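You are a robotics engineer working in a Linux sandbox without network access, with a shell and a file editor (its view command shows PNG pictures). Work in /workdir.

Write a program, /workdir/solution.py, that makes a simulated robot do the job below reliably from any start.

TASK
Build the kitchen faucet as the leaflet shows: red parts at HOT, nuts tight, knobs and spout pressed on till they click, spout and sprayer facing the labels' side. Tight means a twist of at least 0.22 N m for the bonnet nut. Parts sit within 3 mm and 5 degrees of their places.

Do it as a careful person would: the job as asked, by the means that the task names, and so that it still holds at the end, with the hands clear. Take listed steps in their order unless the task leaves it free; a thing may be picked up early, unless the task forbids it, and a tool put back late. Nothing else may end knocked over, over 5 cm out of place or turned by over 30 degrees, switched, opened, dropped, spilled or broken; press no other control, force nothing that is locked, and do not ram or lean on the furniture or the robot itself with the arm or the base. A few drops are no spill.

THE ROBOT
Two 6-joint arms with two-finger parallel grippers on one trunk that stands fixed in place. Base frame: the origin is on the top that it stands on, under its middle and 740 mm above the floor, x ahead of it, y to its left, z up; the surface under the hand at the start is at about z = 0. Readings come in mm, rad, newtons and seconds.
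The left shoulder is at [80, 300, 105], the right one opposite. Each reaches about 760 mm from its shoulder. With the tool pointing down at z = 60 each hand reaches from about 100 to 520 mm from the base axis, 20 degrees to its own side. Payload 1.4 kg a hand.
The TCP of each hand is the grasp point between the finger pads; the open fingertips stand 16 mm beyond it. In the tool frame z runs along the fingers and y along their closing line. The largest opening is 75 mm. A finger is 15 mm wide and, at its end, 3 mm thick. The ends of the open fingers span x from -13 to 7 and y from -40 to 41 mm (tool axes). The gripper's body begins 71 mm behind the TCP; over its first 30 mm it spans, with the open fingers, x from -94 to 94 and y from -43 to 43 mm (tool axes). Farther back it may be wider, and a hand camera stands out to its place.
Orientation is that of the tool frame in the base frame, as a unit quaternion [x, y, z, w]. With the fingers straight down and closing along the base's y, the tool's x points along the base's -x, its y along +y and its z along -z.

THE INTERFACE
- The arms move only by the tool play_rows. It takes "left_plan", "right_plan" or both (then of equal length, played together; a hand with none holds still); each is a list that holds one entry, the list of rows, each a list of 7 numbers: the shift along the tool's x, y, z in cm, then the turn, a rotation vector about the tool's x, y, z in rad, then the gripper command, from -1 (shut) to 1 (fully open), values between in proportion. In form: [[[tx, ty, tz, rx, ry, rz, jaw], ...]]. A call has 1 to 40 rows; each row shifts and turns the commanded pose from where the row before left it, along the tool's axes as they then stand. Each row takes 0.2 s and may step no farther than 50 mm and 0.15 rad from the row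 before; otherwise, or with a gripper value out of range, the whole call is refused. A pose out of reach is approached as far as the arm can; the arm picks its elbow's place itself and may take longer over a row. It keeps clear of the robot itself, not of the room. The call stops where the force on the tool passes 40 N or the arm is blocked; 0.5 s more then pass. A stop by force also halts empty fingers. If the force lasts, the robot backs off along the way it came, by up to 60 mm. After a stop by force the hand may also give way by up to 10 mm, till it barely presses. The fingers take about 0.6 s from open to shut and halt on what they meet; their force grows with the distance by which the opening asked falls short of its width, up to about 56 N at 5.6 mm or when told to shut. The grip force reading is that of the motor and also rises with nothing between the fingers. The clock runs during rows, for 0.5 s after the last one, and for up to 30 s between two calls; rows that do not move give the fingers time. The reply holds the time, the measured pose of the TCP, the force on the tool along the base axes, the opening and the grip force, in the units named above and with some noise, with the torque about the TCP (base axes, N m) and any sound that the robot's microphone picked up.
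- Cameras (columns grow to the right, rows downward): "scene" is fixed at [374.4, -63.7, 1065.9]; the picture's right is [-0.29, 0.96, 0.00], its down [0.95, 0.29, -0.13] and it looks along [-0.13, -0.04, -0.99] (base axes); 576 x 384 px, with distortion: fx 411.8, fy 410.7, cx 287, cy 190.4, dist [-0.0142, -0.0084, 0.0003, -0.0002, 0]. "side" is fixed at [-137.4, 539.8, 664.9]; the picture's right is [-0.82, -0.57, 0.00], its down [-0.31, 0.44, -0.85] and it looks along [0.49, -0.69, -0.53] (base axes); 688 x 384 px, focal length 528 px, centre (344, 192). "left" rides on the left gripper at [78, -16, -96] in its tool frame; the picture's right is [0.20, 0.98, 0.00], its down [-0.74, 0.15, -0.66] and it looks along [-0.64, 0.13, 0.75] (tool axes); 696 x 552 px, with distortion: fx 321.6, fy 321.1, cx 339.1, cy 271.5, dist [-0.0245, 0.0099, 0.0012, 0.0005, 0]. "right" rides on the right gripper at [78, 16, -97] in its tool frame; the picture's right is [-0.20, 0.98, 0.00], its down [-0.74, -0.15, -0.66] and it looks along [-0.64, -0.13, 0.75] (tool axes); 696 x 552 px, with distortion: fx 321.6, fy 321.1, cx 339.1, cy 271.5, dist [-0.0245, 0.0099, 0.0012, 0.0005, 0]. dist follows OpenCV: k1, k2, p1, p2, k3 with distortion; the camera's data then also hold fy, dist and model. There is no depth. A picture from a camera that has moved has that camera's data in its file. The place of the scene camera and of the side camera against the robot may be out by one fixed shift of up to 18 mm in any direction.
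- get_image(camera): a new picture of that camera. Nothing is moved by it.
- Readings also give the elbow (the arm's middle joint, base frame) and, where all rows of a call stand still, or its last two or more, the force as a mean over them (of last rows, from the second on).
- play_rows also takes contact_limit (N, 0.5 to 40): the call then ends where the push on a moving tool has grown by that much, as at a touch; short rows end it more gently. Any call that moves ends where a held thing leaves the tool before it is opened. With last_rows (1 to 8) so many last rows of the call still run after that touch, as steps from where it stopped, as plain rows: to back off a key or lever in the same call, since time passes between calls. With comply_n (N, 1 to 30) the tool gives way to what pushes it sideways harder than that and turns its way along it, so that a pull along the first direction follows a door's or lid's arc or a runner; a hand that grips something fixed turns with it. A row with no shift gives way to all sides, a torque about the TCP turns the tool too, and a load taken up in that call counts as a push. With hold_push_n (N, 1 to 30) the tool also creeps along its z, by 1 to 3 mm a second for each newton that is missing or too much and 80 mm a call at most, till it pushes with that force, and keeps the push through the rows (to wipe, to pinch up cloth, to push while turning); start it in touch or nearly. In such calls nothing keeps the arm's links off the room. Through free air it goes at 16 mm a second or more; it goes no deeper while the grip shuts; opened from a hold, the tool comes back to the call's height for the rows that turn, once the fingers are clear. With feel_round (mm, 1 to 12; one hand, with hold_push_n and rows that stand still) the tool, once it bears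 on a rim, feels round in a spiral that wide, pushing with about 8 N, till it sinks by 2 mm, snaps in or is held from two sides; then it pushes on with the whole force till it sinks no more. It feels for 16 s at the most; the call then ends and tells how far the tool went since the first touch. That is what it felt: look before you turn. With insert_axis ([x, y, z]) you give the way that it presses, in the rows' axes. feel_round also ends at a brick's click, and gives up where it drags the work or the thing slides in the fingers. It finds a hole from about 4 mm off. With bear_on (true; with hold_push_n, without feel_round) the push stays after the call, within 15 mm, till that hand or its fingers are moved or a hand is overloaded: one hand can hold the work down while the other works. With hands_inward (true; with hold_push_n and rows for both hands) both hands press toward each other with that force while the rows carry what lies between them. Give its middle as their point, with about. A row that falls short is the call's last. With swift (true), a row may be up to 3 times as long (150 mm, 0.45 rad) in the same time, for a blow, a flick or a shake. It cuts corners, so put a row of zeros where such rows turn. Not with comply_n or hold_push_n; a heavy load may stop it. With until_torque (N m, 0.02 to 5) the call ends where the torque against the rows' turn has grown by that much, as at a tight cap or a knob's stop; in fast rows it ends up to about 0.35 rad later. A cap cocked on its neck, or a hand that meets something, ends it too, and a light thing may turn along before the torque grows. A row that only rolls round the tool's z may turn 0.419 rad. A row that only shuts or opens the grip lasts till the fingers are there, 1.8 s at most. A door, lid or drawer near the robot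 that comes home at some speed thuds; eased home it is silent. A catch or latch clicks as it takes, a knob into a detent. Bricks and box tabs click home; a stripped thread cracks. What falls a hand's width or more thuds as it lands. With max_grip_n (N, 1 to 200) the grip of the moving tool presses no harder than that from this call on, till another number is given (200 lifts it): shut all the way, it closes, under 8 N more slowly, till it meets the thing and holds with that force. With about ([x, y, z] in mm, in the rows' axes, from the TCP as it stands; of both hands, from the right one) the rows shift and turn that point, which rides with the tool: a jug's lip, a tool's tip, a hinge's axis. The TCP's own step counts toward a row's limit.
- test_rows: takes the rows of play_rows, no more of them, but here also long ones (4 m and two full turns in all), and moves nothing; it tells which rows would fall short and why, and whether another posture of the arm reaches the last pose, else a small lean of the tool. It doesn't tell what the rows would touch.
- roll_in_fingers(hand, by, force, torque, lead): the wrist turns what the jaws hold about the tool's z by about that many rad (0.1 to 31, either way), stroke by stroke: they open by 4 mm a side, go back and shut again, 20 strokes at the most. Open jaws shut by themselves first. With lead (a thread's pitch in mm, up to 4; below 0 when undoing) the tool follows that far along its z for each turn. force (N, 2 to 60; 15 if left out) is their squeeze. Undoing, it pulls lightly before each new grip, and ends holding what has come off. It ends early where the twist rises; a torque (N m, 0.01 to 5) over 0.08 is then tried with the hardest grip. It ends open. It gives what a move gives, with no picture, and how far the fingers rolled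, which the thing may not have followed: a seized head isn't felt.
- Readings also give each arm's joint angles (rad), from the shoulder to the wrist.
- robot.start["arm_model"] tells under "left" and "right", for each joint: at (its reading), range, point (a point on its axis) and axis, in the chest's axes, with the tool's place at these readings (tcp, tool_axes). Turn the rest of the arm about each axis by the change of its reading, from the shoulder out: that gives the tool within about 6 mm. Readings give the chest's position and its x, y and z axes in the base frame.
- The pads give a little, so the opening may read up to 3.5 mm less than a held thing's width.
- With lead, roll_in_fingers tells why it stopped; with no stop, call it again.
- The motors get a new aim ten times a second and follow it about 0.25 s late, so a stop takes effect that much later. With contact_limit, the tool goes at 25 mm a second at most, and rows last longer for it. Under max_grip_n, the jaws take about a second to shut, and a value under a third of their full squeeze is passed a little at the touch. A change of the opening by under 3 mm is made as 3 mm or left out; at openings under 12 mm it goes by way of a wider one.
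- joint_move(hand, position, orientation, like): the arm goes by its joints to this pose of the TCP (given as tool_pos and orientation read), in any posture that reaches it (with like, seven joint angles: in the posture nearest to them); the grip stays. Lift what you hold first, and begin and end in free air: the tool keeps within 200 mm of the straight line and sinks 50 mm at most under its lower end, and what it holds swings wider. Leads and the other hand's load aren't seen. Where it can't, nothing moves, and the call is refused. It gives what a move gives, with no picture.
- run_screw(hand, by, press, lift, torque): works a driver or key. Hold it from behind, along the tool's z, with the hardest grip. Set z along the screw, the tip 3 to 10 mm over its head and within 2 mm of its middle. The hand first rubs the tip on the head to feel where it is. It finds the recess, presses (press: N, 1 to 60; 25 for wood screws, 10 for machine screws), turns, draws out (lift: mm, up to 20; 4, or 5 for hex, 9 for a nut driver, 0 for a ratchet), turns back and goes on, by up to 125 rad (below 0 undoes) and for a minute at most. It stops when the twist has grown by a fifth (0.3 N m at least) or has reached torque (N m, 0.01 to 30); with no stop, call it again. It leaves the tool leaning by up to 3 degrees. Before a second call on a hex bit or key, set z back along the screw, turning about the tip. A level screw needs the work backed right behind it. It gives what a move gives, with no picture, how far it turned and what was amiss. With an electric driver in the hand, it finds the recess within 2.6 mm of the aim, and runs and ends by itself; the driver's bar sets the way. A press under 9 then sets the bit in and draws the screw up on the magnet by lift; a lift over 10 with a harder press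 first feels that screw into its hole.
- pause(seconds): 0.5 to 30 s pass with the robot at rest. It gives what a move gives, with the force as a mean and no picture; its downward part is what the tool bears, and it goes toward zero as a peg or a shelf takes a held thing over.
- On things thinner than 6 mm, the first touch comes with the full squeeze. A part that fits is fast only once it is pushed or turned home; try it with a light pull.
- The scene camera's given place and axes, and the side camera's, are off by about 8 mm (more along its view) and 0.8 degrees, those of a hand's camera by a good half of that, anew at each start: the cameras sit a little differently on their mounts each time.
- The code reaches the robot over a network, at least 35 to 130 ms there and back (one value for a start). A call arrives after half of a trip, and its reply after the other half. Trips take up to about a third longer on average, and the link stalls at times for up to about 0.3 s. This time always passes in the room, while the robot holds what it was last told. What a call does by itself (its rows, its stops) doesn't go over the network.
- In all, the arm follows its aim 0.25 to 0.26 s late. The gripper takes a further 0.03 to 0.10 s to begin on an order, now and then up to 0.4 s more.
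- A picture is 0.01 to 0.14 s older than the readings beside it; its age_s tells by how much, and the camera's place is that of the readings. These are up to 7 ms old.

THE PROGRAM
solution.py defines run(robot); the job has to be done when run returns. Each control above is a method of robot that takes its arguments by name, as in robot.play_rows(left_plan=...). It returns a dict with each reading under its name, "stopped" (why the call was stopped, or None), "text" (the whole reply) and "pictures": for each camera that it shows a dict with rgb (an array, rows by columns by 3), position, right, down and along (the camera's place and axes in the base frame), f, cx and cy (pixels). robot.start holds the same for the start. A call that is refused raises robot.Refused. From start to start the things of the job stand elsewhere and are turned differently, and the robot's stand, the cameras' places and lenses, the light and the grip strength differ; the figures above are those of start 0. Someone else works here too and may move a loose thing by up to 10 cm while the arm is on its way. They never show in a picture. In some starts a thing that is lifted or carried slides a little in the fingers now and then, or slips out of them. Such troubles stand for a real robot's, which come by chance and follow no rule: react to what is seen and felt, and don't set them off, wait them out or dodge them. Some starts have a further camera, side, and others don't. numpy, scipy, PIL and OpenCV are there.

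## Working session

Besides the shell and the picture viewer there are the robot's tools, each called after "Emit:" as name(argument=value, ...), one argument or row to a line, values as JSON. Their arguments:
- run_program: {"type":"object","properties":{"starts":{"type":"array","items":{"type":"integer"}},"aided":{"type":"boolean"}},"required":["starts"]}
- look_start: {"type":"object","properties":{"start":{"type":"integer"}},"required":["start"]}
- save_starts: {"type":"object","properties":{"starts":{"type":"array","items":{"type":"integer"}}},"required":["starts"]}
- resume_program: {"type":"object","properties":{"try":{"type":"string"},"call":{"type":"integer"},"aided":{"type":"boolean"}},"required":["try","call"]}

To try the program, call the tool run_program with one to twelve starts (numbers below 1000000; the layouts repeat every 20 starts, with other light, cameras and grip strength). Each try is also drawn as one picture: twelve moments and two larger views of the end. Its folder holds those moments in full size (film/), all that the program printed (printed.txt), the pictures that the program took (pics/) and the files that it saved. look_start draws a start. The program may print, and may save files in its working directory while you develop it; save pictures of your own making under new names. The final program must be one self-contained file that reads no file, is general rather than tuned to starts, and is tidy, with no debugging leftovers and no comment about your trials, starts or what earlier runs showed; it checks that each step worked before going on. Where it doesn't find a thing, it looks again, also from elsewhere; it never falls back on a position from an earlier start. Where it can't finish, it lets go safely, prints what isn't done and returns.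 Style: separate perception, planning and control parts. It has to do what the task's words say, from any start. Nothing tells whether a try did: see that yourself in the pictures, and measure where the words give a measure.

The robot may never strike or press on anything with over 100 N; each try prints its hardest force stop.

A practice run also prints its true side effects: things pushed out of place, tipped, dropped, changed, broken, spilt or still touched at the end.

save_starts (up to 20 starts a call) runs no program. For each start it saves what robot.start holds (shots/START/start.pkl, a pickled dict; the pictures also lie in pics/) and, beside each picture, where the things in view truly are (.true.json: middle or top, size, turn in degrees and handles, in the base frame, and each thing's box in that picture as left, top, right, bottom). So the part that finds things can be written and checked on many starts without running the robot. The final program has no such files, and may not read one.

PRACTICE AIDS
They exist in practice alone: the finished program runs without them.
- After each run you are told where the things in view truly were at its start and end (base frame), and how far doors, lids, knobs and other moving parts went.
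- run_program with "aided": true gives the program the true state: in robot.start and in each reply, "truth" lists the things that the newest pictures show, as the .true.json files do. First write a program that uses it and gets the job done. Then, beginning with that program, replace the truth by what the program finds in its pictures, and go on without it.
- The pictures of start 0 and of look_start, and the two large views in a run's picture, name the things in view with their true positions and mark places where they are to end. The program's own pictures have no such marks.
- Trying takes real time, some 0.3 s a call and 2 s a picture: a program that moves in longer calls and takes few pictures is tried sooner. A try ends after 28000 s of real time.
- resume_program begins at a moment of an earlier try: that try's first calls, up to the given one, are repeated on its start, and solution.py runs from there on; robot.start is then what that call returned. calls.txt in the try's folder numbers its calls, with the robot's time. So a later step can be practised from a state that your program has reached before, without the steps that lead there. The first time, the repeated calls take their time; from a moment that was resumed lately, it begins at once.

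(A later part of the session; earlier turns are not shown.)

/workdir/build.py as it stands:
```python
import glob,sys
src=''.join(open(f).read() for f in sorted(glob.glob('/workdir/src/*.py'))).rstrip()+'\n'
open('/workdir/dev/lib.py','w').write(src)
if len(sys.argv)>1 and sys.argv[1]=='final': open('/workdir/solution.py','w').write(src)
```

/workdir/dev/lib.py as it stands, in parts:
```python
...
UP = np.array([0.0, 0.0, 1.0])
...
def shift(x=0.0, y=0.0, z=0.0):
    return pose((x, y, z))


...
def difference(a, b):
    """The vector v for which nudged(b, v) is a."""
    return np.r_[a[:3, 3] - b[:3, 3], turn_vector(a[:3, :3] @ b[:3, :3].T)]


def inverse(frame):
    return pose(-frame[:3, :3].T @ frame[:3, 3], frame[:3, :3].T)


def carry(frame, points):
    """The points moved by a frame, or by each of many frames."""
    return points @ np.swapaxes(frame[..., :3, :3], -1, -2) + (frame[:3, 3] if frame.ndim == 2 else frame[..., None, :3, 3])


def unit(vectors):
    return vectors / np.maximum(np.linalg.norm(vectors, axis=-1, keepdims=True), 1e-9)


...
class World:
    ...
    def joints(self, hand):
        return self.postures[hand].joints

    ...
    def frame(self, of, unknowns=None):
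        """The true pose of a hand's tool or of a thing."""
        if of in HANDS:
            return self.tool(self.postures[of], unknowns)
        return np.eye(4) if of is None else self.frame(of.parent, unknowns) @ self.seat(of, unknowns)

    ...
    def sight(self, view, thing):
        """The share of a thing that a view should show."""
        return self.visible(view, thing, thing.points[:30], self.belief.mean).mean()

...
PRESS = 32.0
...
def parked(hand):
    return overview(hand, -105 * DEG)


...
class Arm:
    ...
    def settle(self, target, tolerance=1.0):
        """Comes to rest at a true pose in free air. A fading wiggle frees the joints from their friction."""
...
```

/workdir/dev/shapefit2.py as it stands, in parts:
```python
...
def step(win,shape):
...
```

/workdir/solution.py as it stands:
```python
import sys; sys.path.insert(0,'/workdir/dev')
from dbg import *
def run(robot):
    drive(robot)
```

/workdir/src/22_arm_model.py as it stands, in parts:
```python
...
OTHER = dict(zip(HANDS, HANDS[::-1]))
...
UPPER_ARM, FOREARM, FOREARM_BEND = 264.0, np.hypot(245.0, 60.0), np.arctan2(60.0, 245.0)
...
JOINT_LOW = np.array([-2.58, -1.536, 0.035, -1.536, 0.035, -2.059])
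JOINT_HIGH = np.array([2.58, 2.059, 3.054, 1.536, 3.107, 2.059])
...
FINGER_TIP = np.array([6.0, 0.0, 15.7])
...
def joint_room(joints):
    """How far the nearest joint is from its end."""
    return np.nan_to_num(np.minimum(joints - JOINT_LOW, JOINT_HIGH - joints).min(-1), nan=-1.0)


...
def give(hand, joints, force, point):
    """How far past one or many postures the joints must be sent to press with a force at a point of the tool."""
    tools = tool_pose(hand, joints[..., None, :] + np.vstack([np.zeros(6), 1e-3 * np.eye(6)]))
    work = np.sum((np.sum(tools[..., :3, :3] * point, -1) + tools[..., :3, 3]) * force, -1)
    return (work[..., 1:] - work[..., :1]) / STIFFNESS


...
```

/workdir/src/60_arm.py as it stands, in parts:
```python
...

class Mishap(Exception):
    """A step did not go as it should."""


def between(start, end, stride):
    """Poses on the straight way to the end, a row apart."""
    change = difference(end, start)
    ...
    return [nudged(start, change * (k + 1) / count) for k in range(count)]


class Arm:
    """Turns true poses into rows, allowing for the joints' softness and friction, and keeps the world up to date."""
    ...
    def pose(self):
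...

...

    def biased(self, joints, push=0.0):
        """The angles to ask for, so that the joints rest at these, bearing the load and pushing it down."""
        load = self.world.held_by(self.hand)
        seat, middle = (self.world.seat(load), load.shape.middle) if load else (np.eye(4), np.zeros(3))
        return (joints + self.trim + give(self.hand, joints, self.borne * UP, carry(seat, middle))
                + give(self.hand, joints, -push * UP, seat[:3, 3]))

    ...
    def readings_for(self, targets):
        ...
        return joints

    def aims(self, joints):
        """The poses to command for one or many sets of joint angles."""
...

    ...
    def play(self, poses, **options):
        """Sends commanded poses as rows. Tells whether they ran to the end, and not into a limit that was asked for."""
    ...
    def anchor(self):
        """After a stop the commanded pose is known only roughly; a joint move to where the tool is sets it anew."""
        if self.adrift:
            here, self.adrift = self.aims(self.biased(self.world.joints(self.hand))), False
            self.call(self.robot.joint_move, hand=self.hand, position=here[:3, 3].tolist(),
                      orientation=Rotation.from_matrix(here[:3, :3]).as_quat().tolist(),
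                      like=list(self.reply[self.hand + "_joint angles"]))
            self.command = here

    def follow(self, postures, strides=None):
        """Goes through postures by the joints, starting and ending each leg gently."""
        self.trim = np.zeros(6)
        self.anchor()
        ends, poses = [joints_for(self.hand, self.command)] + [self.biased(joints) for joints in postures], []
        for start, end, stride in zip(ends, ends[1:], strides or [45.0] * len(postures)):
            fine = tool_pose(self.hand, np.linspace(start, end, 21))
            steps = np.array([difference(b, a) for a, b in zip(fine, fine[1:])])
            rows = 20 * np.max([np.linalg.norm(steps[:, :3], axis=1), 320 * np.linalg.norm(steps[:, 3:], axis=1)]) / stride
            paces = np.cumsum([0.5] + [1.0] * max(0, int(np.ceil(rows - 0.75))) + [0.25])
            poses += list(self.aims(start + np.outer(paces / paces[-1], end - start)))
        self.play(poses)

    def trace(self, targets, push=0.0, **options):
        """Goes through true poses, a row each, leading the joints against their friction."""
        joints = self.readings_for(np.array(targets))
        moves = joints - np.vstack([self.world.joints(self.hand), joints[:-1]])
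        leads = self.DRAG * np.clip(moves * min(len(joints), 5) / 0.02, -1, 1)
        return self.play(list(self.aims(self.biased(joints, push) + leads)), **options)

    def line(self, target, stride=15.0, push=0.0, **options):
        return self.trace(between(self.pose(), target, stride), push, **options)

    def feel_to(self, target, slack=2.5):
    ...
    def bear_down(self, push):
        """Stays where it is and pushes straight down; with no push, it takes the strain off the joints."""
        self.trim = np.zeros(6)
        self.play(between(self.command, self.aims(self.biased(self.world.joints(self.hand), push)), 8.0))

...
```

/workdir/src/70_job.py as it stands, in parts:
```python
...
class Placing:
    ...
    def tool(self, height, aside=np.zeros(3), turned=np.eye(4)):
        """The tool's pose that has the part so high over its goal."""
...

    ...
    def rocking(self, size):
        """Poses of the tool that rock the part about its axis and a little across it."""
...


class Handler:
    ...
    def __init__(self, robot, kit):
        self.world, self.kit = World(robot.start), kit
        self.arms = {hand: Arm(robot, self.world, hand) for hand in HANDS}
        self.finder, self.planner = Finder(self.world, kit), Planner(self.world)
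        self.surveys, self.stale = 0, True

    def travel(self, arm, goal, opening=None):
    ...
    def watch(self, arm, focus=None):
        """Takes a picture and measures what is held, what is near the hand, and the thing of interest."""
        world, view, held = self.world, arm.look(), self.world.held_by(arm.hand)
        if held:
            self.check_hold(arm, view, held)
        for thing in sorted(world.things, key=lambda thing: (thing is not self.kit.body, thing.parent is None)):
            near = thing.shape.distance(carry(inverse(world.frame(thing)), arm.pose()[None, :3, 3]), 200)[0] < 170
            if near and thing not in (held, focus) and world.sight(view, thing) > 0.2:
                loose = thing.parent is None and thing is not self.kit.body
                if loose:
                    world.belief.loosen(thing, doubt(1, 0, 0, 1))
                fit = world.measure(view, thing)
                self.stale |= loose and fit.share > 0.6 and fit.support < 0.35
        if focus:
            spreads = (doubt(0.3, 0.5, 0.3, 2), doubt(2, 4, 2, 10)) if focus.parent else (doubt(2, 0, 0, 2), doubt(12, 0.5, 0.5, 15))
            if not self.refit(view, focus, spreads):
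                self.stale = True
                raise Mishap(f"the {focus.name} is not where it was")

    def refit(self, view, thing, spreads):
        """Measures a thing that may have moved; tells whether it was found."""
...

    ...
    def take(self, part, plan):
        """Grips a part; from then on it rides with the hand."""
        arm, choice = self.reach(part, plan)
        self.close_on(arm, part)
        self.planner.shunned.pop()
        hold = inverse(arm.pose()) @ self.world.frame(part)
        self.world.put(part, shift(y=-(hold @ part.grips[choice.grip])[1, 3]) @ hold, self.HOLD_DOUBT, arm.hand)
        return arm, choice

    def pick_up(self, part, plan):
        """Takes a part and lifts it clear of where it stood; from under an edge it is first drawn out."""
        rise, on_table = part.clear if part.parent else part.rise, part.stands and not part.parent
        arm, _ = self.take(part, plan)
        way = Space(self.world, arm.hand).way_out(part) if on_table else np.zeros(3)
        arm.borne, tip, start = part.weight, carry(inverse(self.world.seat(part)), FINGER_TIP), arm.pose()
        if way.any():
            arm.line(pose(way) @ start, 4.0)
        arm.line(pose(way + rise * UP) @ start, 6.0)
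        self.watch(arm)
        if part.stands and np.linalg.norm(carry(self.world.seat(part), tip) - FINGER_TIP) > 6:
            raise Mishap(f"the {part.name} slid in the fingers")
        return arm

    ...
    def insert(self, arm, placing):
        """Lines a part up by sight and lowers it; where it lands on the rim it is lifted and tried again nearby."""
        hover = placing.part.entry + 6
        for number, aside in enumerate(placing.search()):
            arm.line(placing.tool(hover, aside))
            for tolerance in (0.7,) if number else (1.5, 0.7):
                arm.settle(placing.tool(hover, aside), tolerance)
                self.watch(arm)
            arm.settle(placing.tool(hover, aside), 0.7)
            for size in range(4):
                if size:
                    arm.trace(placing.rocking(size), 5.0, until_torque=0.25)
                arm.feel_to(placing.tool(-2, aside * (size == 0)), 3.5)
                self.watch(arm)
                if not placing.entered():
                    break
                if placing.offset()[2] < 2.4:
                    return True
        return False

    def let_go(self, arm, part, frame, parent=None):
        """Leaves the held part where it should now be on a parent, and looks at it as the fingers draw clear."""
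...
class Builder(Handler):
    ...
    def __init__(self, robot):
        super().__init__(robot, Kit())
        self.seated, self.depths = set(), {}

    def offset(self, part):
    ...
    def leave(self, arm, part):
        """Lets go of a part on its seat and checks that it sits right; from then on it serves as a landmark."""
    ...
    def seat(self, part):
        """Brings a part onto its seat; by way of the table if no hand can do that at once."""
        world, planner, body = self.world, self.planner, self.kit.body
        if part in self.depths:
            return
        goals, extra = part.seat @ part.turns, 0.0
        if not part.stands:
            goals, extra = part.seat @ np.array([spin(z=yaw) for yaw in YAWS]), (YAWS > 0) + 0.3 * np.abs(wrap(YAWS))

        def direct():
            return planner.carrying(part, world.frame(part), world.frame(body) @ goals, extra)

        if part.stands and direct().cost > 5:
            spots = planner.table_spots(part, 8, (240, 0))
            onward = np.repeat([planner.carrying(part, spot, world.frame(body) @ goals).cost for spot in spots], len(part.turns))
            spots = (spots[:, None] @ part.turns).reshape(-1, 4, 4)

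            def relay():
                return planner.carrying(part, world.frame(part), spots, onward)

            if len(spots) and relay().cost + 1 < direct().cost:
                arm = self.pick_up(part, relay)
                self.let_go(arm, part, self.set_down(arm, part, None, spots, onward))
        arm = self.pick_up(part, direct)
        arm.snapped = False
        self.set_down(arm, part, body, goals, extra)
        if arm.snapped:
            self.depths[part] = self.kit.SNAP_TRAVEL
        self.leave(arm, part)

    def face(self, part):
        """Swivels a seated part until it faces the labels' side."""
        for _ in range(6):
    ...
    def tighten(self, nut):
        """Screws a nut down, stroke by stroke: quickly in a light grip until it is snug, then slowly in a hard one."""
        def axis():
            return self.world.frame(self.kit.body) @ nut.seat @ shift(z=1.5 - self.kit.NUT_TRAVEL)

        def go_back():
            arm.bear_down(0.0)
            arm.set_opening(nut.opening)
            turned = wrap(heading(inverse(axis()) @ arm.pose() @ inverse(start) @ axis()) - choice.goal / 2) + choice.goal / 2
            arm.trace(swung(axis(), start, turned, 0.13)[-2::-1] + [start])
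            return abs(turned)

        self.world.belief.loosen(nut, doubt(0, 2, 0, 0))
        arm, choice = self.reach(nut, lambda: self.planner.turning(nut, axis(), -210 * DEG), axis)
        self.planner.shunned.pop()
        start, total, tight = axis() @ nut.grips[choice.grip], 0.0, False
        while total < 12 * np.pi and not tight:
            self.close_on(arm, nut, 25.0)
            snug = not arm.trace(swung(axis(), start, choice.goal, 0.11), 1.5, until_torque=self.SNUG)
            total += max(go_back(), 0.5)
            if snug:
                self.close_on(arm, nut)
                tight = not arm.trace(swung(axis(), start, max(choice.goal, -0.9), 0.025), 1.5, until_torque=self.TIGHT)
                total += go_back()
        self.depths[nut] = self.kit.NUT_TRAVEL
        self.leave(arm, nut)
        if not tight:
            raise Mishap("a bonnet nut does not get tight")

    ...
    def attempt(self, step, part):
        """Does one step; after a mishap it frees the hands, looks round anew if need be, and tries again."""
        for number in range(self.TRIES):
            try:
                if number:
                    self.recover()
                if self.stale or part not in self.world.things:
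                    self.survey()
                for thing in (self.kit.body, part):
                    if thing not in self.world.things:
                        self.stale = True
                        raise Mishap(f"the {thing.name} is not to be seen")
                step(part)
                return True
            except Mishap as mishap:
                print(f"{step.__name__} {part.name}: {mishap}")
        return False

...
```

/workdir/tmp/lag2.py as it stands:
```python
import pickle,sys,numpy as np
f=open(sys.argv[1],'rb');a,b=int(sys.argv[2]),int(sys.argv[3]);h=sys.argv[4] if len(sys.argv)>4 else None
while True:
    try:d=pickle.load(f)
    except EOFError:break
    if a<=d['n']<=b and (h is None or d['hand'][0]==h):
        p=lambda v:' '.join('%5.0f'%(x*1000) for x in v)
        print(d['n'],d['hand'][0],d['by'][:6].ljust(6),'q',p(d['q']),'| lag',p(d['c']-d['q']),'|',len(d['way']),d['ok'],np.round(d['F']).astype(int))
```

```bash
cd /workdir
cat > tmp/e1.py <<'E'
import sys;sys.path.insert(0,'dev');from ed import sub
sub('22_arm_model.py','''    """How far the nearest joint is from its end."""
    return np.nan_to_num(np.minimum(joints - JOINT_LOW, JOINT_HIGH - joints).min(-1), nan=-1.0)
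''','''    """How far the nearest joint is from its end, or the arm from being stretched out."""
    slack = 0.35 * (joints[..., 2] - FOREARM_BEND) ** 2 - 0.005
    return np.nan_to_num(np.minimum(np.minimum(joints - JOINT_LOW, JOINT_HIGH - joints).min(-1), slack), nan=-1.0)
''')
sub('60_arm.py','''    def biased(self, joints, push=0.0):
        """The angles to ask for, so that the joints rest at these, bearing the load and pushing it down."""''',
'''    def biased(self, joints, force=NO_FORCE):
        """The angles to ask for, so that the joints rest at these, bearing the load and pressing it with a force."""''')
sub('60_arm.py',"give(self.hand, joints, -push * UP, seat[:3, 3]))","give(self.hand, joints, force, seat[:3, 3]))")
sub('60_arm.py','''class Mishap(Exception):''','''NO_FORCE = np.zeros(3)


class Mishap(Exception):''')
sub('60_arm.py','''        """After a stop the commanded pose is known only roughly; a joint move to where the tool is sets it anew."""''',
'''        """After a stop of either arm the commanded pose is known only roughly; a joint move to the spot sets it anew."""''')
sub('60_arm.py','''        self.play(poses)

    def trace(self, targets, push=0.0, **options):''','''        self.play(poses)
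        self.adrift |= np.allclose(postures[-1], parked(self.hand))

    def trace(self, targets, force=NO_FORCE, **options):''')
sub('60_arm.py',"self.biased(joints, push) + leads","self.biased(joints, force) + leads")
sub('60_arm.py','''    def line(self, target, stride=15.0, push=0.0, **options):
        return self.trace(between(self.pose(), target, stride), push, **options)
''','''    def line(self, target, stride=15.0, force=NO_FORCE, **options):
        return self.trace(between(self.pose(), target, stride), force, **options)

    def drag(self, way):
        """Slides the held thing over the table; tells whether it came. Under an edge it jams unless the wrist is led."""
        target = pose(way) @ self.pose()
        for pull in (0, 4, 6, 9, 13):
            self.line(target, 4.0, pull * unit(way))
            self.bear_down(0.0)
            if (target - self.pose())[:3, 3] @ unit(way) < 4:
                return True
        return False
''')
sub('60_arm.py','''        self.anchor()
        for _ in range(3):
            if np.linalg.norm(difference(self.pose(), target) * [1, 1, 0.4, 50, 50, 50]) < tolerance:
                break
            self.play(list(self.aims(self.biased(self.readings_for(target)) + self.WIGGLE)))
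            miss = self.miss(target)
            self.trim = np.clip(self.trim + 0.8 * miss - 0.5 * np.clip(miss, -0.004, 0.004), -0.012, 0.012)
''','''        for number in range(3):
            self.anchor()
            if np.linalg.norm(difference(self.pose(), target) * [1, 1, 0.4, 50, 50, 50]) < tolerance:
                break
            self.play(list(self.aims(self.biased(self.readings_for(target)) + self.WIGGLE)))
            miss = self.miss(target)
            if number == 0 and np.abs(miss).max() > 0.012:
                self.adrift = True
            else:
                self.trim = np.clip(self.trim + 0.8 * miss - 0.5 * np.clip(miss, -0.004, 0.004), -0.012, 0.012)
''')
sub('60_arm.py',"self.aims(self.biased(self.world.joints(self.hand), push)), 8.0))","self.aims(self.biased(self.world.joints(self.hand), -push * UP)), 8.0))")
sub('70_job.py',"arm.trace(placing.rocking(size), 5.0, until_torque=0.25)","arm.trace(placing.rocking(size), -5 * UP, until_torque=0.25)")
sub('70_job.py',"choice.goal, 0.11), 1.5, until","choice.goal, 0.11), -1.5 * UP, until")
sub('70_job.py',"0.025), 1.5, until","0.025), -1.5 * UP, until")
sub('70_job.py','''        arm.borne, tip, start = part.weight, carry(inverse(self.world.seat(part)), FINGER_TIP), arm.pose()
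        if way.any():
            arm.line(pose(way) @ start, 4.0)
        arm.line(pose(way + rise * UP) @ start, 6.0)
''','''        tip, start = carry(inverse(self.world.seat(part)), FINGER_TIP), arm.pose()
        if way.any() and not arm.drag(way):
            self.let_go(arm, part, self.world.frame(part))
            raise Mishap(f"the {part.name} is stuck")
        arm.borne = part.weight
        arm.line(pose(way + rise * UP) @ start, 6.0)
''')
sub('70_job.py','''        arm.snapped = False
        for push in np.linspace(0, PRESS, 6)[1:]:
            arm.bear_down(push)
            if arm.snapped:
                self.depths[part] = self.kit.SNAP_TRAVEL
                break
        self.leave(arm, part)
''','''        arm.snapped, start = False, arm.pose()
        for lift in (0, 6):
            if lift and not arm.snapped:
                arm.line(shift(z=lift) @ start, 3.0, 8 * UP)
                arm.line(start, 3.0)
            for push in np.linspace(0, PRESS, 6)[1:]:
                if not arm.snapped:
                    arm.bear_down(push)
            arm.bear_down(0.0)
        if arm.snapped:
            self.depths[part] = self.kit.SNAP_TRAVEL
        self.leave(arm, part)
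''')
E
python3 tmp/e1.py && python3 build.py && grep -n "" runs/026_start*/log.txt | grep -a -i "left the\|thud\|slip" | head; cat runs/026_start5/printed.txt | cut -c1-600 | head -20
```

```text
runs/026_start0/log.txt:12:[42 91s]   >> stopped in row 6 (right hand): the held thing left the tool; the commanded pose is now the measured one
runs/026_start0/log.txt:28:lib.Mishap: stopped in row 6 (right hand): the held thing left the tool; the commanded pose is now the measured one
failed Mishap('the fingers met something at the blue knob')
```

```bash
cd /workdir && head -14 runs/026_start0/log.txt | cut -c1-260; ls runs/026_start0 runs/026_start0/film | head -40; grep -a -c "" runs/028_start*/log.txt; grep -a -h "left the\|thud\|slid" runs/02[5-9]*/log.txt runs/03*/log.txt | cut -c1-200
```

```text
[31 52s] stock body [375.2 -196.3] -0 | holder [280.9 -462.6] 72 | spout [334.1 -478.4] -108 | deck plate [219.2 -156.0] 40 | red knob [442.0 -145.1] -0 | blue knob [452.2 12.5] -0 | side sprayer [450.6 -458.5] 166 | red cartridge [62.1 -56.3] 151 | blue cartr
[31 52s] STEP 0 seat deck plate
[31 52s]   route r [25, 21] 0.6s
[34 81s]    see r deck plate 0.81/0.7 1.8mm 0.2d
[34 81s]   route r [21] 0.0s
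[37 84s]    see r deck plate 0.80/0.7 0.5mm 0.5d
[38 85s]   felt [0.1 -0.0 0.3] [0.1 -0.1 -0.1] F [0.1, -0.1, 0.7]
[38 85s]  reached deck plate right cost 0.8 pitch 10 head 131 goal 0 miss [0.1 -0.0 0.3]
[39 87s]   gap 53.3 55.6
[41 88s]    see r deck plate 0.40/0.7 4.0mm 8.0d
[41 88s]   route r [-1, 21, 19] 0.5s
[42 91s]   >> stopped in row 6 (right hand): the held thing left the tool; the commanded pose is now the measured one
[42 91s]           ~~~~^^^^^^
  File "/workdir/dev/lib.py", line 1928, in seat
runs/026_start0:
calls.txt
ck00.pkl
film
film.png
log.txt
o0034.jpg
o0037.jpg
o0041.jpg
pics
printed.txt
solution.py

runs/026_start0/film:
00_0s.png
01_8s.png
02_15s.png
03_21s.png
04_27s.png
05_33s.png
06_44s.png
07_49s.png
08_78s.png
09_84s.png
10_91s.png
11_91s.png
runs/028_start0/log.txt:379
runs/028_start1/log.txt:289
runs/028_start2/log.txt:537
runs/028_start3/log.txt:1188
[42 91s]   >> stopped in row 6 (right hand): the held thing left the tool; the commanded pose is now the measured one
lib.Mishap: stopped in row 6 (right hand): the held thing left the tool; the commanded pose is now the measured one
```

```bash
cd /workdir && cat > tmp/e2.py <<'E'
import sys;sys.path.insert(0,'dev');from ed import sub
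sub('70_job.py','''            if not self.refit(view, focus, spreads):
''','''            if not self.refit(view, focus, spreads) and focus not in self.seated and world.sight(view, focus) > 0.15:
''')
sub('70_job.py','''        self.surveys, self.stale = 0, True
''','''        self.surveys, self.stale, self.seated = 0, True, set()
''')
sub('70_job.py','''        self.seated, self.depths = set(), {}
''','''        self.depths = {}
''')
sub('70_job.py','''            arm.settle(placing.tool(hover, aside), 0.7)
            for size in range(4):
''','''            arm.settle(placing.tool(hover, aside), 0.7)
            if np.linalg.norm(difference(arm.pose(), placing.tool(hover, aside)) * [1, 1, 0.3, 100, 100, 100]) > 8:
                break
            for size in range(4):
''')
sub('70_job.py','''        self.planner.shunned.pop()
        hold =''','''        hold =''')
sub('70_job.py','''        self.planner.shunned.pop()
        start, total''','''        start, total''')
sub('70_job.py','''                step(part)
                return True
''','''                step(part)
                self.planner.shunned.clear()
                return True
''')
E
python3 tmp/e2.py && python3 build.py && cat solution.py
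```

```text
import sys; sys.path.insert(0,'/workdir/dev')
from dbg import *
def run(robot):
    drive(robot)
```

Emit:
run_program(
  starts=[3,4,5,6,7,8,9,10,11,12],
)

```text
start 3: the simulator could not run this start; take another

start 4: the program did not end by itself; ended at 55 s after 33 calls; force stops 0; side effects: none; picture: runs/031_start4/film.png
truly, at the start (base frame, mm): deck plate middle [186.0, -126.0, 13.0], turned 61.0 degrees; red cartridge middle [281.0, 165.0, 27.0], turned -110.0 degrees; blue cartridge middle [319.0, -43.0, 27.0], turned -164.0 degrees; spout ring middle [209.0, -350.0, 8.0], turned 57.0 degrees; side sprayer middle [426.0, -404.0, 60.0], turned -112.0 degrees; bonnet nut middle [251.0, 93.0, 6.0], turned -44.0 degrees; red knob middle [403.0, 141.0, 19.0], turned -180.0 degrees; bonnet nut middle [349.0, 272.0, 6.0], turned 161.0 degrees; blue knob middle [446.0, 242.0, 19.0], turned 42.0 degrees; spout middle [451.0, -272.0, 101.0], turned 173.0 degrees; parts holder middle [388.0, -325.0, 15.0], turned -97.0 degrees; panel cover middle [345.0, 395.0, 30.0], turned -180.0 degrees; cover rest middle [345.0, 395.0, 9.0], turned -90.0 degrees; faucet leaflet middle [607.0, -90.0, 133.0], turned -90.0 degrees; panel leaflet middle [614.0, 670.0, 133.0], turned -90.0 degrees
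truly, at the end (base frame, mm): deck plate middle [186.0, -126.0, 13.0], turned 61.0 degrees; red cartridge middle [281.0, 165.0, 27.0], turned -110.0 degrees; blue cartridge middle [319.0, -43.0, 27.0], turned -164.0 degrees; spout ring middle [209.0, -350.0, 8.0], turned 57.0 degrees; side sprayer middle [426.0, -404.0, 60.0], turned -112.0 degrees; bonnet nut middle [251.0, 93.0, 6.0], turned -44.0 degrees; red knob middle [403.0, 141.0, 19.0], turned -180.0 degrees; bonnet nut middle [349.0, 272.0, 6.0], turned 161.0 degrees; blue knob middle [446.0, 242.0, 19.0], turned 42.0 degrees; spout middle [451.0, -272.0, 101.0], turned 173.0 degrees; panel cover middle [345.0, 395.0, 30.0], turned -180.0 degrees; cover rest middle [345.0, 395.0, 9.0], turned -90.0 degrees

start 5: the program ran to its end; ended at 983 s after 545 calls; force stops 0; side effects: none; picture: runs/031_start5/film.png
truly, at the start (base frame, mm): deck plate middle [257.0, -130.0, 13.0], turned 96.0 degrees; red cartridge middle [160.0, -85.0, 27.0], turned -21.0 degrees; blue cartridge middle [165.0, 91.0, 27.0], turned 167.0 degrees; spout ring middle [171.0, -237.0, 8.0], turned -164.0 degrees; side sprayer middle [247.0, -362.0, 60.0], turned -85.0 degrees; bonnet nut middle [239.0, 185.0, 6.0], turned -120.0 degrees; red knob middle [356.0, 99.0, 19.0], turned 84.0 degrees; bonnet nut middle [84.0, 109.0, 6.0], turned 65.0 degrees; blue knob middle [278.0, 96.0, 19.0], turned 105.0 degrees; spout middle [451.0, -342.0, 100.0], turned 177.0 degrees; panel cover middle [345.0, 345.0, 30.0], turned -180.0 degrees; cover rest middle [345.0, 345.0, 9.0], turned -90.0 degrees; parts holder middle [392.0, -400.0, 15.0], turned -93.0 degrees; faucet leaflet middle [594.0, -23.0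, 133.0], turned -86.0 degrees; panel leaflet middle [614.0, 620.0, 133.0], turned -90.0 degrees
truly, at the end (base frame, mm): deck plate middle [376.0, -95.0, 58.0], turned 90.0 degrees; red cartridge middle [375.0, 6.0, 80.0], turned -91.0 degrees; blue cartridge middle [375.0, -196.0, 80.0], turned 90.0 degrees; spout ring middle [375.0, -95.0, 78.0], turned -150.0 degrees; side sprayer middle [369.0, -267.0, 89.0], turned -90.0 degrees; bonnet nut middle [375.0, 7.0, 77.0], turned -126.0 degrees; red knob middle [375.0, 6.0, 107.0], turned 128.0 degrees; bonnet nut middle [375.0, -197.0, 77.0], turned -6.0 degrees; blue knob middle [375.0, -196.0, 107.0], turned 17.0 degrees; spout middle [316.0, -95.0, 149.0], turned -90.0 degrees
DONE surveys 2 | seat spout ring: stopped in row 7 (right hand): the held thing left the tool; the commanded pose is now the me

start 6: the simulator could not run this start; take another

start 7: the program did not end by itself; ended at 53 s after 33 calls; force stops 0; side effects: none; picture: runs/031_start7/film.png
truly, at the start (base frame, mm): deck plate middle [230.0, -209.0, 13.0], turned 64.0 degrees; red cartridge middle [431.0, -298.0, 27.0], turned 175.0 degrees; blue cartridge middle [162.0, 53.0, 27.0], turned -27.0 degrees; spout ring middle [73.0, -462.0, 8.0], turned -96.0 degrees; side sprayer middle [424.0, -627.0, 60.0], turned -159.0 degrees; bonnet nut middle [109.0, -97.0, 6.0], turned 112.0 degrees; red knob middle [355.0, -42.0, 19.0], turned -84.0 degrees; bonnet nut middle [266.0, -2.0, 6.0], turned 82.0 degrees; blue knob middle [491.0, -58.0, 19.0], turned 115.0 degrees; spout middle [374.0, -484.0, 101.0], turned 173.0 degrees; panel cover middle [345.0, 145.0, 30.0], turned -180.0 degrees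; cover rest middle [345.0, 145.0, 9.0], turned -90.0 degrees; faucet leaflet middle [614.0, -325.0, 133.0], turned -90.0 degrees; panel leaflet middle [614.0, 420.0, 133.0], turned -90.0 degrees; parts holder middle [312.0, -537.0, 15.0], turned -97.0 degrees
truly, at the end (base frame, mm): deck plate middle [230.0, -209.0, 13.0], turned 64.0 degrees; red cartridge middle [431.0, -298.0, 27.0], turned 175.0 degrees; blue cartridge middle [162.0, 53.0, 27.0], turned -27.0 degrees; spout ring middle [73.0, -462.0, 8.0], turned -96.0 degrees; side sprayer middle [424.0, -627.0, 60.0], turned -159.0 degrees; bonnet nut middle [109.0, -97.0, 6.0], turned 112.0 degrees; red knob middle [355.0, -42.0, 19.0], turned -84.0 degrees; bonnet nut middle [266.0, -2.0, 6.0], turned 82.0 degrees; blue knob middle [491.0, -58.0, 19.0], turned 115.0 degrees; spout middle [374.0, -484.0, 101.0], turned 173.0 degrees; parts holder middle [312.0, -537.0, 15.0], turned -97.0 degrees

start 8: the program did not end by itself; ended at 56 s after 33 calls; force stops 0; side effects: none; picture: runs/031_start8/film.png
truly, at the start (base frame, mm): deck plate middle [245.0, -21.0, 13.0], turned -124.0 degrees; red cartridge middle [419.0, 163.0, 27.0], turned 114.0 degrees; blue cartridge middle [445.0, -38.0, 27.0], turned 103.0 degrees; spout ring middle [213.0, -196.0, 8.0], turned -169.0 degrees; side sprayer middle [222.0, -293.0, 60.0], turned -175.0 degrees; bonnet nut middle [203.0, 143.0, 6.0], turned 111.0 degrees; red knob middle [232.0, 211.0, 19.0], turned 168.0 degrees; bonnet nut middle [304.0, 299.0, 6.0], turned 98.0 degrees; blue knob middle [600.0, 267.0, 19.0], turned 137.0 degrees; spout middle [440.0, -218.0, 101.0], turned -173.0 degrees; parts holder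 middle [393.0, -285.0, 15.0], turned -83.0 degrees; panel cover middle [345.0, 445.0, 30.0], turned -180.0 degrees; cover rest middle [345.0, 445.0, 9.0], turned -90.0 degrees; faucet leaflet middle [613.0, -15.0, 133.0], turned -89.0 degrees
truly, at the end (base frame, mm): deck plate middle [245.0, -21.0, 13.0], turned -124.0 degrees; red cartridge middle [419.0, 163.0, 27.0], turned 114.0 degrees; blue cartridge middle [445.0, -38.0, 27.0], turned 103.0 degrees; spout ring middle [213.0, -196.0, 8.0], turned -169.0 degrees; side sprayer middle [222.0, -293.0, 60.0], turned -175.0 degrees; bonnet nut middle [203.0, 143.0, 6.0], turned 111.0 degrees; red knob middle [232.0, 211.0, 19.0], turned 168.0 degrees; bonnet nut middle [304.0, 299.0, 6.0], turned 98.0 degrees; blue knob middle [600.0, 267.0, 19.0], turned 137.0 degrees; spout middle [440.0, -218.0, 101.0], turned -173.0 degrees; panel cover middle [345.0, 445.0, 30.0], turned -180.0 degrees; cover rest middle [345.0, 445.0, 9.0], turned -90.0 degrees

start 9: the program did not end by itself; ended at 52 s after 33 calls; force stops 0; side effects: none; picture: runs/031_start9/film.png
truly, at the start (base frame, mm): deck plate middle [252.0, -92.0, 13.0], turned -86.0 degrees; red cartridge middle [142.0, 152.0, 27.0], turned 33.0 degrees; blue cartridge middle [140.0, -129.0, 27.0], turned 132.0 degrees; spout ring middle [148.0, -210.0, 8.0], turned -169.0 degrees; side sprayer middle [247.0, -361.0, 60.0], turned 171.0 degrees; bonnet nut middle [259.0, 83.0, 6.0], turned -98.0 degrees; red knob middle [372.0, 122.0, 19.0], turned 8.0 degrees; bonnet nut middle [486.0, 163.0, 6.0], turned 136.0 degrees; blue knob middle [516.0, 240.0, 19.0], turned 180.0 degrees; spout middle [346.0, -284.0,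 100.0], turned 157.0 degrees; panel cover middle [345.0, 345.0, 30.0], turned -180.0 degrees; cover rest middle [345.0, 345.0, 9.0], turned -90.0 degrees; faucet leaflet middle [559.0, -182.0, 133.0], turned -95.0 degrees; parts holder middle [272.0, -318.0, 15.0], turned -114.0 degrees; panel leaflet middle [614.0, 620.0, 133.0], turned -90.0 degrees
truly, at the end (base frame, mm): deck plate middle [252.0, -92.0, 13.0], turned -86.0 degrees; red cartridge middle [142.0, 152.0, 27.0], turned 33.0 degrees; blue cartridge middle [140.0, -129.0, 27.0], turned 132.0 degrees; spout ring middle [148.0, -210.0, 8.0], turned -169.0 degrees; side sprayer middle [247.0, -361.0, 60.0], turned 171.0 degrees; bonnet nut middle [259.0, 83.0, 6.0], turned -98.0 degrees; red knob middle [372.0, 122.0, 19.0], turned 8.0 degrees; bonnet nut middle [486.0, 163.0, 6.0], turned 136.0 degrees; blue knob middle [516.0, 240.0, 19.0], turned 180.0 degrees; spout middle [346.0, -284.0, 100.0], turned 157.0 degrees; panel cover middle [345.0, 345.0, 30.0], turned -180.0 degrees; parts holder middle [272.0, -318.0, 15.0], turned -114.0 degrees

start 10: the program ran to its end; ended at 1093 s after 538 calls; force stops 0; side effects: none; picture: runs/031_start10/film.png
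truly, at the start (base frame, mm): deck plate middle [218.0, -97.0, 13.0], turned -101.0 degrees; red cartridge middle [295.0, 71.0, 27.0], turned -148.0 degrees; blue cartridge middle [383.0, -111.0, 27.0], turned 167.0 degrees; spout ring middle [129.0, -224.0, 8.0], turned 180.0 degrees; side sprayer middle [192.0, -409.0, 60.0], turned 81.0 degrees; bonnet nut middle [121.0, 15.0, 6.0], turned 89.0 degrees; red knob middle [390.0, 66.0, 19.0], turned -164.0 degrees; bonnet nut middle [26.0, 105.0, 6.0], turned -134.0 degrees; blue knob middle [277.0, 158.0, 19.0], turned 77.0 degrees; spout middle [365.0, -388.0, 101.0], turned 157.0 degrees; panel cover middle [295.0, 295.0, 30.0], turned -180.0 degrees; cover rest middle [295.0, 295.0, 9.0], turned -90.0 degrees; faucet leaflet middle [558.0, -119.0, 133.0], turned -87.0 degrees; parts holder middle [290.0, -422.0, 15.0], turned -113.0 degrees; panel leaflet middle [564.0, 570.0, 133.0], turned -90.0 degrees
truly, at the end (base frame, mm): deck plate middle [325.0, -145.0, 58.0], turned -90.0 degrees; red cartridge middle [325.0, -43.0, 80.0], turned 91.0 degrees; blue cartridge middle [325.0, -247.0, 80.0], turned -93.0 degrees; spout ring middle [325.0, -145.0, 78.0], turned -30.0 degrees; side sprayer middle [320.0, -317.0, 89.0], turned -89.0 degrees; bonnet nut middle [325.0, -247.0, 77.0], turned 88.0 degrees; red knob middle [325.0, -43.0, 107.0], turned -180.0 degrees; bonnet nut middle [325.0, -43.0, 77.0], turned 120.0 degrees; blue knob middle [325.0, -247.0, 107.0], turned 16.0 degrees; spout middle [266.0, -145.0, 149.0], turned -90.0 degrees; parts holder middle [291.0, -422.0, 15.0], turned -113.0 degrees; panel cover middle [295.0, 295.0, 30.0], turned -180.0 degrees
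DONE surveys 1 | seat blue cartridge: the blue cartridge slid in the fingers

start 11: the program ran to its end; ended at 1412 s after 658 calls; force stops 0; side effects: faucet holder tipped; picture: runs/031_start11/film.png
truly, at the start (base frame, mm): deck plate middle [254.0, -13.0, 13.0], turned -66.0 degrees; red cartridge middle [361.0, 159.0, 27.0], turned -18.0 degrees; blue cartridge middle [493.0, 222.0, 27.0], turned -111.0 degrees; spout ring middle [260.0, -185.0, 8.0], turned -101.0 degrees; side sprayer middle [378.0, -395.0, 60.0], turned 140.0 degrees; bonnet nut middle [101.0, 79.0, 6.0], turned -12.0 degrees; red knob middle [441.0, -24.0, 19.0], turned 25.0 degrees; bonnet nut middle [224.0, 228.0, 6.0], turned -171.0 degrees; blue knob middle [451.0, 141.0, 19.0], turned 6.0 degrees; spout middle [347.0, -256.0, 101.0], turned 166.0 degrees; panel cover middle [345.0, 395.0, 30.0], turned -180.0 degrees; cover rest middle [345.0, 395.0, 9.0], turned -90.0 degrees; parts holder middle [279.0, -302.0, 15.0], turned -104.0 degrees; faucet leaflet middle [604.0, -114.0, 133.0], turned -88.0 degrees; panel leaflet middle [614.0, 670.0, 133.0], turned -90.0 degrees
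truly, at the end (base frame, mm): deck plate middle [375.0, -46.0, 58.0], turned -89.0 degrees; red cartridge middle [375.0, 57.0, 80.0], turned -91.0 degrees; blue cartridge middle [375.0, -147.0, 80.0], turned -87.0 degrees; spout ring middle [374.0, -45.0, 78.0], turned -118.0 degrees; side sprayer middle [378.0, -395.0, 60.0], turned 140.0 degrees; bonnet nut middle [375.0, -147.0, 77.0], turned -107.0 degrees; red knob middle [375.0, 57.0, 107.0], turned -37.0 degrees; bonnet nut middle [375.0, 57.0, 77.0], turned 113.0 degrees; blue knob middle [375.0, -147.0, 107.0], turned 24.0 degrees; spout middle [28.0, 9.0, 12.0], turned 53.0 degrees; panel cover middle [345.0, 395.0, 30.0], turned -180.0 degrees; cover rest middle [345.0, 395.0, 9.0], turned -90.0 degrees
FAILED at 12 surveys 6 | seat spout: stopped in row 5 (right hand): the held thing left the tool; the commanded pose is now the measure | seat spout: the spout is not to be seen | seat spout: the spout is not to be seen | seat spout: the spout is not to be seen | seat spout: the spout is not to be seen | seat spout: the spout is not to be seen

start 12: the program ran to its end; ended at 1176 s after 613 calls; force stops 0; side effects: none; picture: runs/031_start12/film.png
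truly, at the start (base frame, mm): deck plate middle [225.0, 60.0, 13.0], turned -68.0 degrees; red cartridge middle [438.0, 45.0, 27.0], turned -55.0 degrees; blue cartridge middle [357.0, 172.0, 27.0], turned 166.0 degrees; spout ring middle [105.0, -26.0, 8.0], turned 146.0 degrees; side sprayer middle [302.0, -337.0, 60.0], turned 54.0 degrees; bonnet nut middle [148.0, 251.0, 6.0], turned 32.0 degrees; red knob middle [410.0, 239.0, 19.0], turned -100.0 degrees; bonnet nut middle [176.0, 323.0, 6.0], turned 3.0 degrees; blue knob middle [343.0, 287.0, 19.0], turned 0.0 degrees; spout middle [363.0, -193.0, 101.0], turned 161.0 degrees; parts holder middle [291.0, -233.0, 15.0], turned -109.0 degrees; panel cover middle [345.0, 445.0, 30.0], turned -180.0 degrees; cover rest middle [345.0, 445.0, 9.0], turned -90.0 degrees; faucet leaflet middle [611.0, -16.0, 133.0], turned -89.0 degrees
truly, at the end (base frame, mm): deck plate middle [375.0, 5.0, 58.0], turned -90.0 degrees; red cartridge middle [375.0, 107.0, 80.0], turned -92.0 degrees; blue cartridge middle [375.0, -97.0, 80.0], turned -93.0 degrees; spout ring middle [375.0, 6.0, 78.0], turned 41.0 degrees; side sprayer middle [369.0, -167.0, 89.0], turned -90.0 degrees; bonnet nut middle [375.0, -97.0, 77.0], turned -137.0 degrees; red knob middle [375.0, 107.0, 107.0], turned -144.0 degrees; bonnet nut middle [375.0, 107.0, 77.0], turned -120.0 degrees; blue knob middle [375.0, -97.0, 107.0], turned -43.0 degrees; spout middle [316.0, 6.0, 149.0], turned -91.0 degrees; panel cover middle [345.0, 445.0, 30.0], turned -180.0 degrees; cover rest middle [345.0, 445.0, 9.0], turned -90.0 degrees
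DONE surveys 2 | seat deck plate: the deck plate is not where it was
```

```bash
cd /workdir; free -m; cat /sys/fs/cgroup/memory.max /sys/fs/cgroup/memory.events /sys/fs/cgroup/memory.peak 2>/dev/null; dmesg 2>/dev/null | tail -5; for s in 4 7; do cat runs/031_start$s/printed.txt | tail -3; tail -2 runs/031_start$s/log.txt; done; for s in 5 10 11 12; do echo == $s; ./lg 031_start$s 0 2000 e | grep -v "STEP\|torque\|snap\|find" | cut -c1-150; done
```

```text
               total        used        free      shared  buff/cache   available
Mem:            3984         328        3701          13         157        3656
Swap:              0           0           0
[0 0s] STEP 0 seat deck plate
[0 0s] STEP 0 seat deck plate
== 5
401 >> heard: thud | row 7 (right): the held thing left the tool
401 !! seat spout ring: row 7 (right): the held thing left the tool
== 10
41 way_out [-8.7 5.0 0.0]
104 way_out [10.0 0.0 0.0]
108 !! seat blue cartridge: the blue cartridge slid in the fingers
== 11
43 way_out [-10.0 0.0 0.0]
341 tight l [5, 15, 30] spout@2
350 way_out [10.0 0.0 0.0]
479 >> right hand out of reach, approached as far as the arm can: row 4 (row 4: joint 6 at its end (1 is at the shoulder); short by 3.0 mm and 0.052 r
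479 !! seat spout: row 5 (right): the held thing left the tool
514 MISSING ['spout']
514 !! seat spout: the spout is not to be seen
551 MISSING ['spout']
551 !! seat spout: the spout is not to be seen
586 MISSING ['spout']
586 !! seat spout: the spout is not to be seen
623 MISSING ['spout']
623 !! seat spout: the spout is not to be seen
658 MISSING ['spout']
658 !! seat spout: the spout is not to be seen
== 12
37 !! seat deck plate: the deck plate is not where it was
169 tight l [2, 40] spout@0
292 way_out [8.7 5.0 0.0]
```

View /workdir/runs/031_start11/film.png

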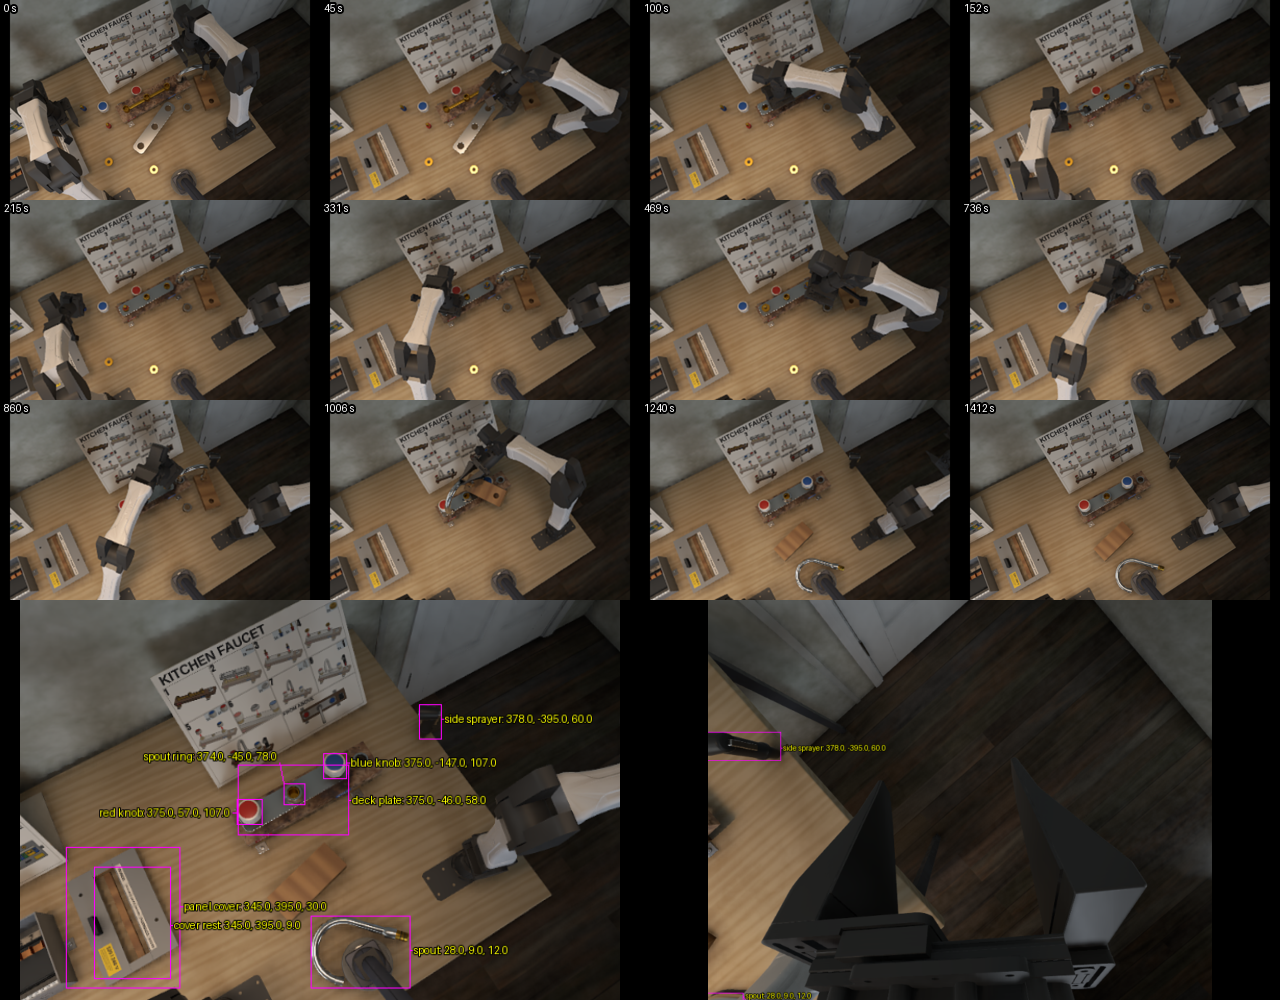

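```bash
cd /workdir && ./lg 031_start11 455 480 s t r w | cut -c1-260; python3 tmp/lag2.py runs/031_start11/lag.pkl 464 480 r; ls runs/031_start11/o04[5-7]*; for s in 5 10 12; do echo == $s; grep -a -A14 "STEP 12" runs/031_start$s/log.txt | grep -a "reached\|see r\|see l" | tail -4 | cut -c1-220; done
```

```text
457 see bod .66 0.7/0.0; kno .59 0.1/0.0; kno .27 0.0/0.0; rin .79 0.3/0.4; rin .79 0.4/0.7
458 left spout ring [0.3 -0.1 0.4 0.0]
458 STEP 12 seat spout
458 route r [39, 23]
460 see r spr .77 1.1/0.2; spo .60 1.1/0.1; spo .64 1.1/0.2
460 route r [29]
464 see bod .76 1.1/0.1; hol .84 0.7/0.4; spr .69 0.6/0.1; spo .58 0.5/0.2; spo .58 0.6/0.2
465 settled x1 [-0.4 -0.4 0.4] [-0.0 0.1 0.1]
466 felt [-0.1 -0.9 0.2] [-0.1 -0.0 0.0] F [0.6, 0.5, 0.8]
466 reached spout right cost 2.1 pitch 29 head -121 goal 20 miss [-0.1 -0.9 0.2]
467 gap 18.7 58.8
469 see spo .36 6.6/4.4; spo .71 15.0/8.2; bod .72 1.5/0.2; hol .25 0.0/0.0; spr .70 0.1/0.1
469 route r [11, 40, 25, 31]
471 see spo .24 0.5/0.3; spo .24 34.0/14.6; spo .29 43.8/18.2; spo .38 0.0/0.0; spo .43 16.0/4.2; spo .48 15.5/7.5; spo .51 30.1/13.5; spo .28 0.0/0.0; spo .17 0.0/0.0; spo .29 0.0/0.0; spo .26 0.0/0.0; spo .24 0.0/0.0; kno .83 1.8/0.2; kno .53 0.2/0.0
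477 settled x4 [-1.4 5.5 30.9] [7.6 -3.5 1.9]
478 see spo .18 1.5/0.7; spo .31 35.2/15.1; spo .41 39.2/14.2; spo .42 26.8/8.3; spo .61 26.5/9.2; spo .43 9.2/4.4; spo .42 27.8/11.1; spo .30 0.0/0.0; spo .28 0.0/0.0; spo .25 0.0/0.0; spo .30 0.0/0.0; spo .36 0.0/0.0; kno .52 0.9/0.1
479 >> right hand out of reach, approached as far as the arm can: row 4 (row 4: joint 6 at its end (1 is at the shoulder); short by 3.0 mm and 0.052 rad) | row 5 (right): the held thing left the tool
479 !! seat spout: row 5 (right): the held thing left the tool
465 r settle q  -468  -209  2012  1203  1059  1691 | lag     2    -1     4    -5    -0     5 | 7 True [ 1  1 -1]
466 r trace  q  -469  -204  2115  1093  1059  1691 | lag     5     1    11   -11    -1     7 | 4 True [1 0 1]
467 r set_op q  -468  -204  2119  1098  1049  1695 | lag     4     1     7   -16    10     3 | 1 True [-1  0  2]
468 r trace  q  -467  -209  2009  1216  1026  1698 | lag     1    -8   -24     4   -30     5 | 6 True [-1  1 -5]
470 r follow q   309   281  1230  1386   833  1695 | lag     4    12    20    22    -9    18 | 19 True [2 1 2]
472 r trace  q   213   269  1560  1089   333  1607 | lag    -4    10    36    20    18    38 | 3 True [1 3 3]
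473 r trace  q   213   272  1562  1094   328  1602 | lag    -1     9    41    18    31    49 | 3 True [2 2 5]
474 r settle q   220   268  1577  1071   323  1614 | lag    -8     6    18    36    32    33 | 7 True [0 4 2]
476 r settle q   224   268  1584  1056   319  1627 | lag   -11     6    12    52    36    21 | 7 True [1 3 3]
477 r settle q   220   272  1588  1049   307  1641 | lag   -14    14    20    71    60    16 | 7 True [3 4 4]
runs/031_start11/o0453.jpg
runs/031_start11/o0457.jpg
runs/031_start11/o0460.jpg
runs/031_start11/o0464.jpg
runs/031_start11/o0469.jpg
runs/031_start11/o0471.jpg
runs/031_start11/o0478.jpg
== 5
[476 878s]  reached spout right cost 1.1 pitch 31 head -115 goal 0 miss [1.1 0.5 -0.5]
[479 880s]    see r spout 0.72/0.7 0.9mm 3.6d; spout 0.73/0.7 0.9mm 3.7d
[481 886s]    see r spout 0.39/0.7 8.0mm 2.6d; spout 0.42/0.7 13.7mm 3.8d; spout 0.40/0.7 18.1mm 5.2d; spout 0.26/0.6 0.0mm 0.0d; spout 0.29/0.8 0.0mm 0.0d; spout 0.26/0.8 0.0mm 0.0d; spout 0.34/0.7 0.0mm 0.0d; spout 0.3
[486 894s]    see r spout 0.47/0.7 5.4mm 1.7d; spout 0.45/0.7 5.6mm 1.7d; spout 0.45/0.7 5.6mm 1.7d; red knob 0.86/0.6 0.1mm 0.0d; blue knob 0.84/0.9 0.5mm 0.1d
== 10
[445 902s]  reached spout right cost 1.2 pitch 21 head -132 goal 0 miss [0.4 -0.6 -0.3]
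[448 905s]    see r spout 0.73/0.7 2.4mm 1.4d; spout 0.76/0.7 2.8mm 1.6d; side sprayer 0.64/0.9 0.6mm 0.1d
[450 912s]    see r spout 0.40/0.7 7.6mm 2.6d; spout 0.28/0.7 15.8mm 9.0d; spout 0.37/0.7 17.0mm 8.8d; spout 0.35/0.7 0.0mm 0.0d; spout 0.36/0.7 0.0mm 0.0d; spout 0.20/0.7 0.0mm 0.0d; spout 0.51/0.7 31.2mm 9.1d; spout 0.
[456 924s]    see r spout 0.54/0.7 0.4mm 0.4d; spout 0.55/0.7 1.2mm 0.9d; spout 0.57/0.7 11.2mm 5.9d; red knob 0.85/0.9 0.6mm 0.1d; blue knob 0.55/1.0 0.3mm 0.1d; spout ring 0.65/0.5 0.6mm 0.1d
== 12
[499 972s]  reached spout right cost 2.1 pitch 29 head 68 goal 17 miss [0.1 -0.3 -1.3]
[502 975s]    see r spout 0.70/0.5 1.0mm 0.5d; spout 0.68/0.5 1.5mm 0.8d; body 0.68/0.5 0.9mm 0.1d; blue knob 0.57/0.6 0.1mm 0.0d; bonnet nut 0.80/0.5 0.0mm 0.0d; deck plate 0.48/0.4 0.0mm 0.0d
[504 981s]    see r spout 0.64/0.5 0.2mm 0.2d; spout 0.40/0.6 5.3mm 2.1d; red knob 0.77/1.0 1.2mm 0.2d
[511 990s]    see r spout 0.72/0.5 0.3mm 0.2d; spout 0.50/0.5 1.6mm 0.7d; red knob 0.73/0.9 0.9mm 0.2d; bonnet nut 0.66/0.4 0.2mm 0.1d; spout ring 0.63/0.2 0.5mm 0.0d
```

```bash
cd /workdir && ./crop 3 0.4 0 0 1392 1104 031_start11 464 469 471 031_start5 479 481 486 031_start10 448 450 456 && echo ok
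```

```text
ok
```

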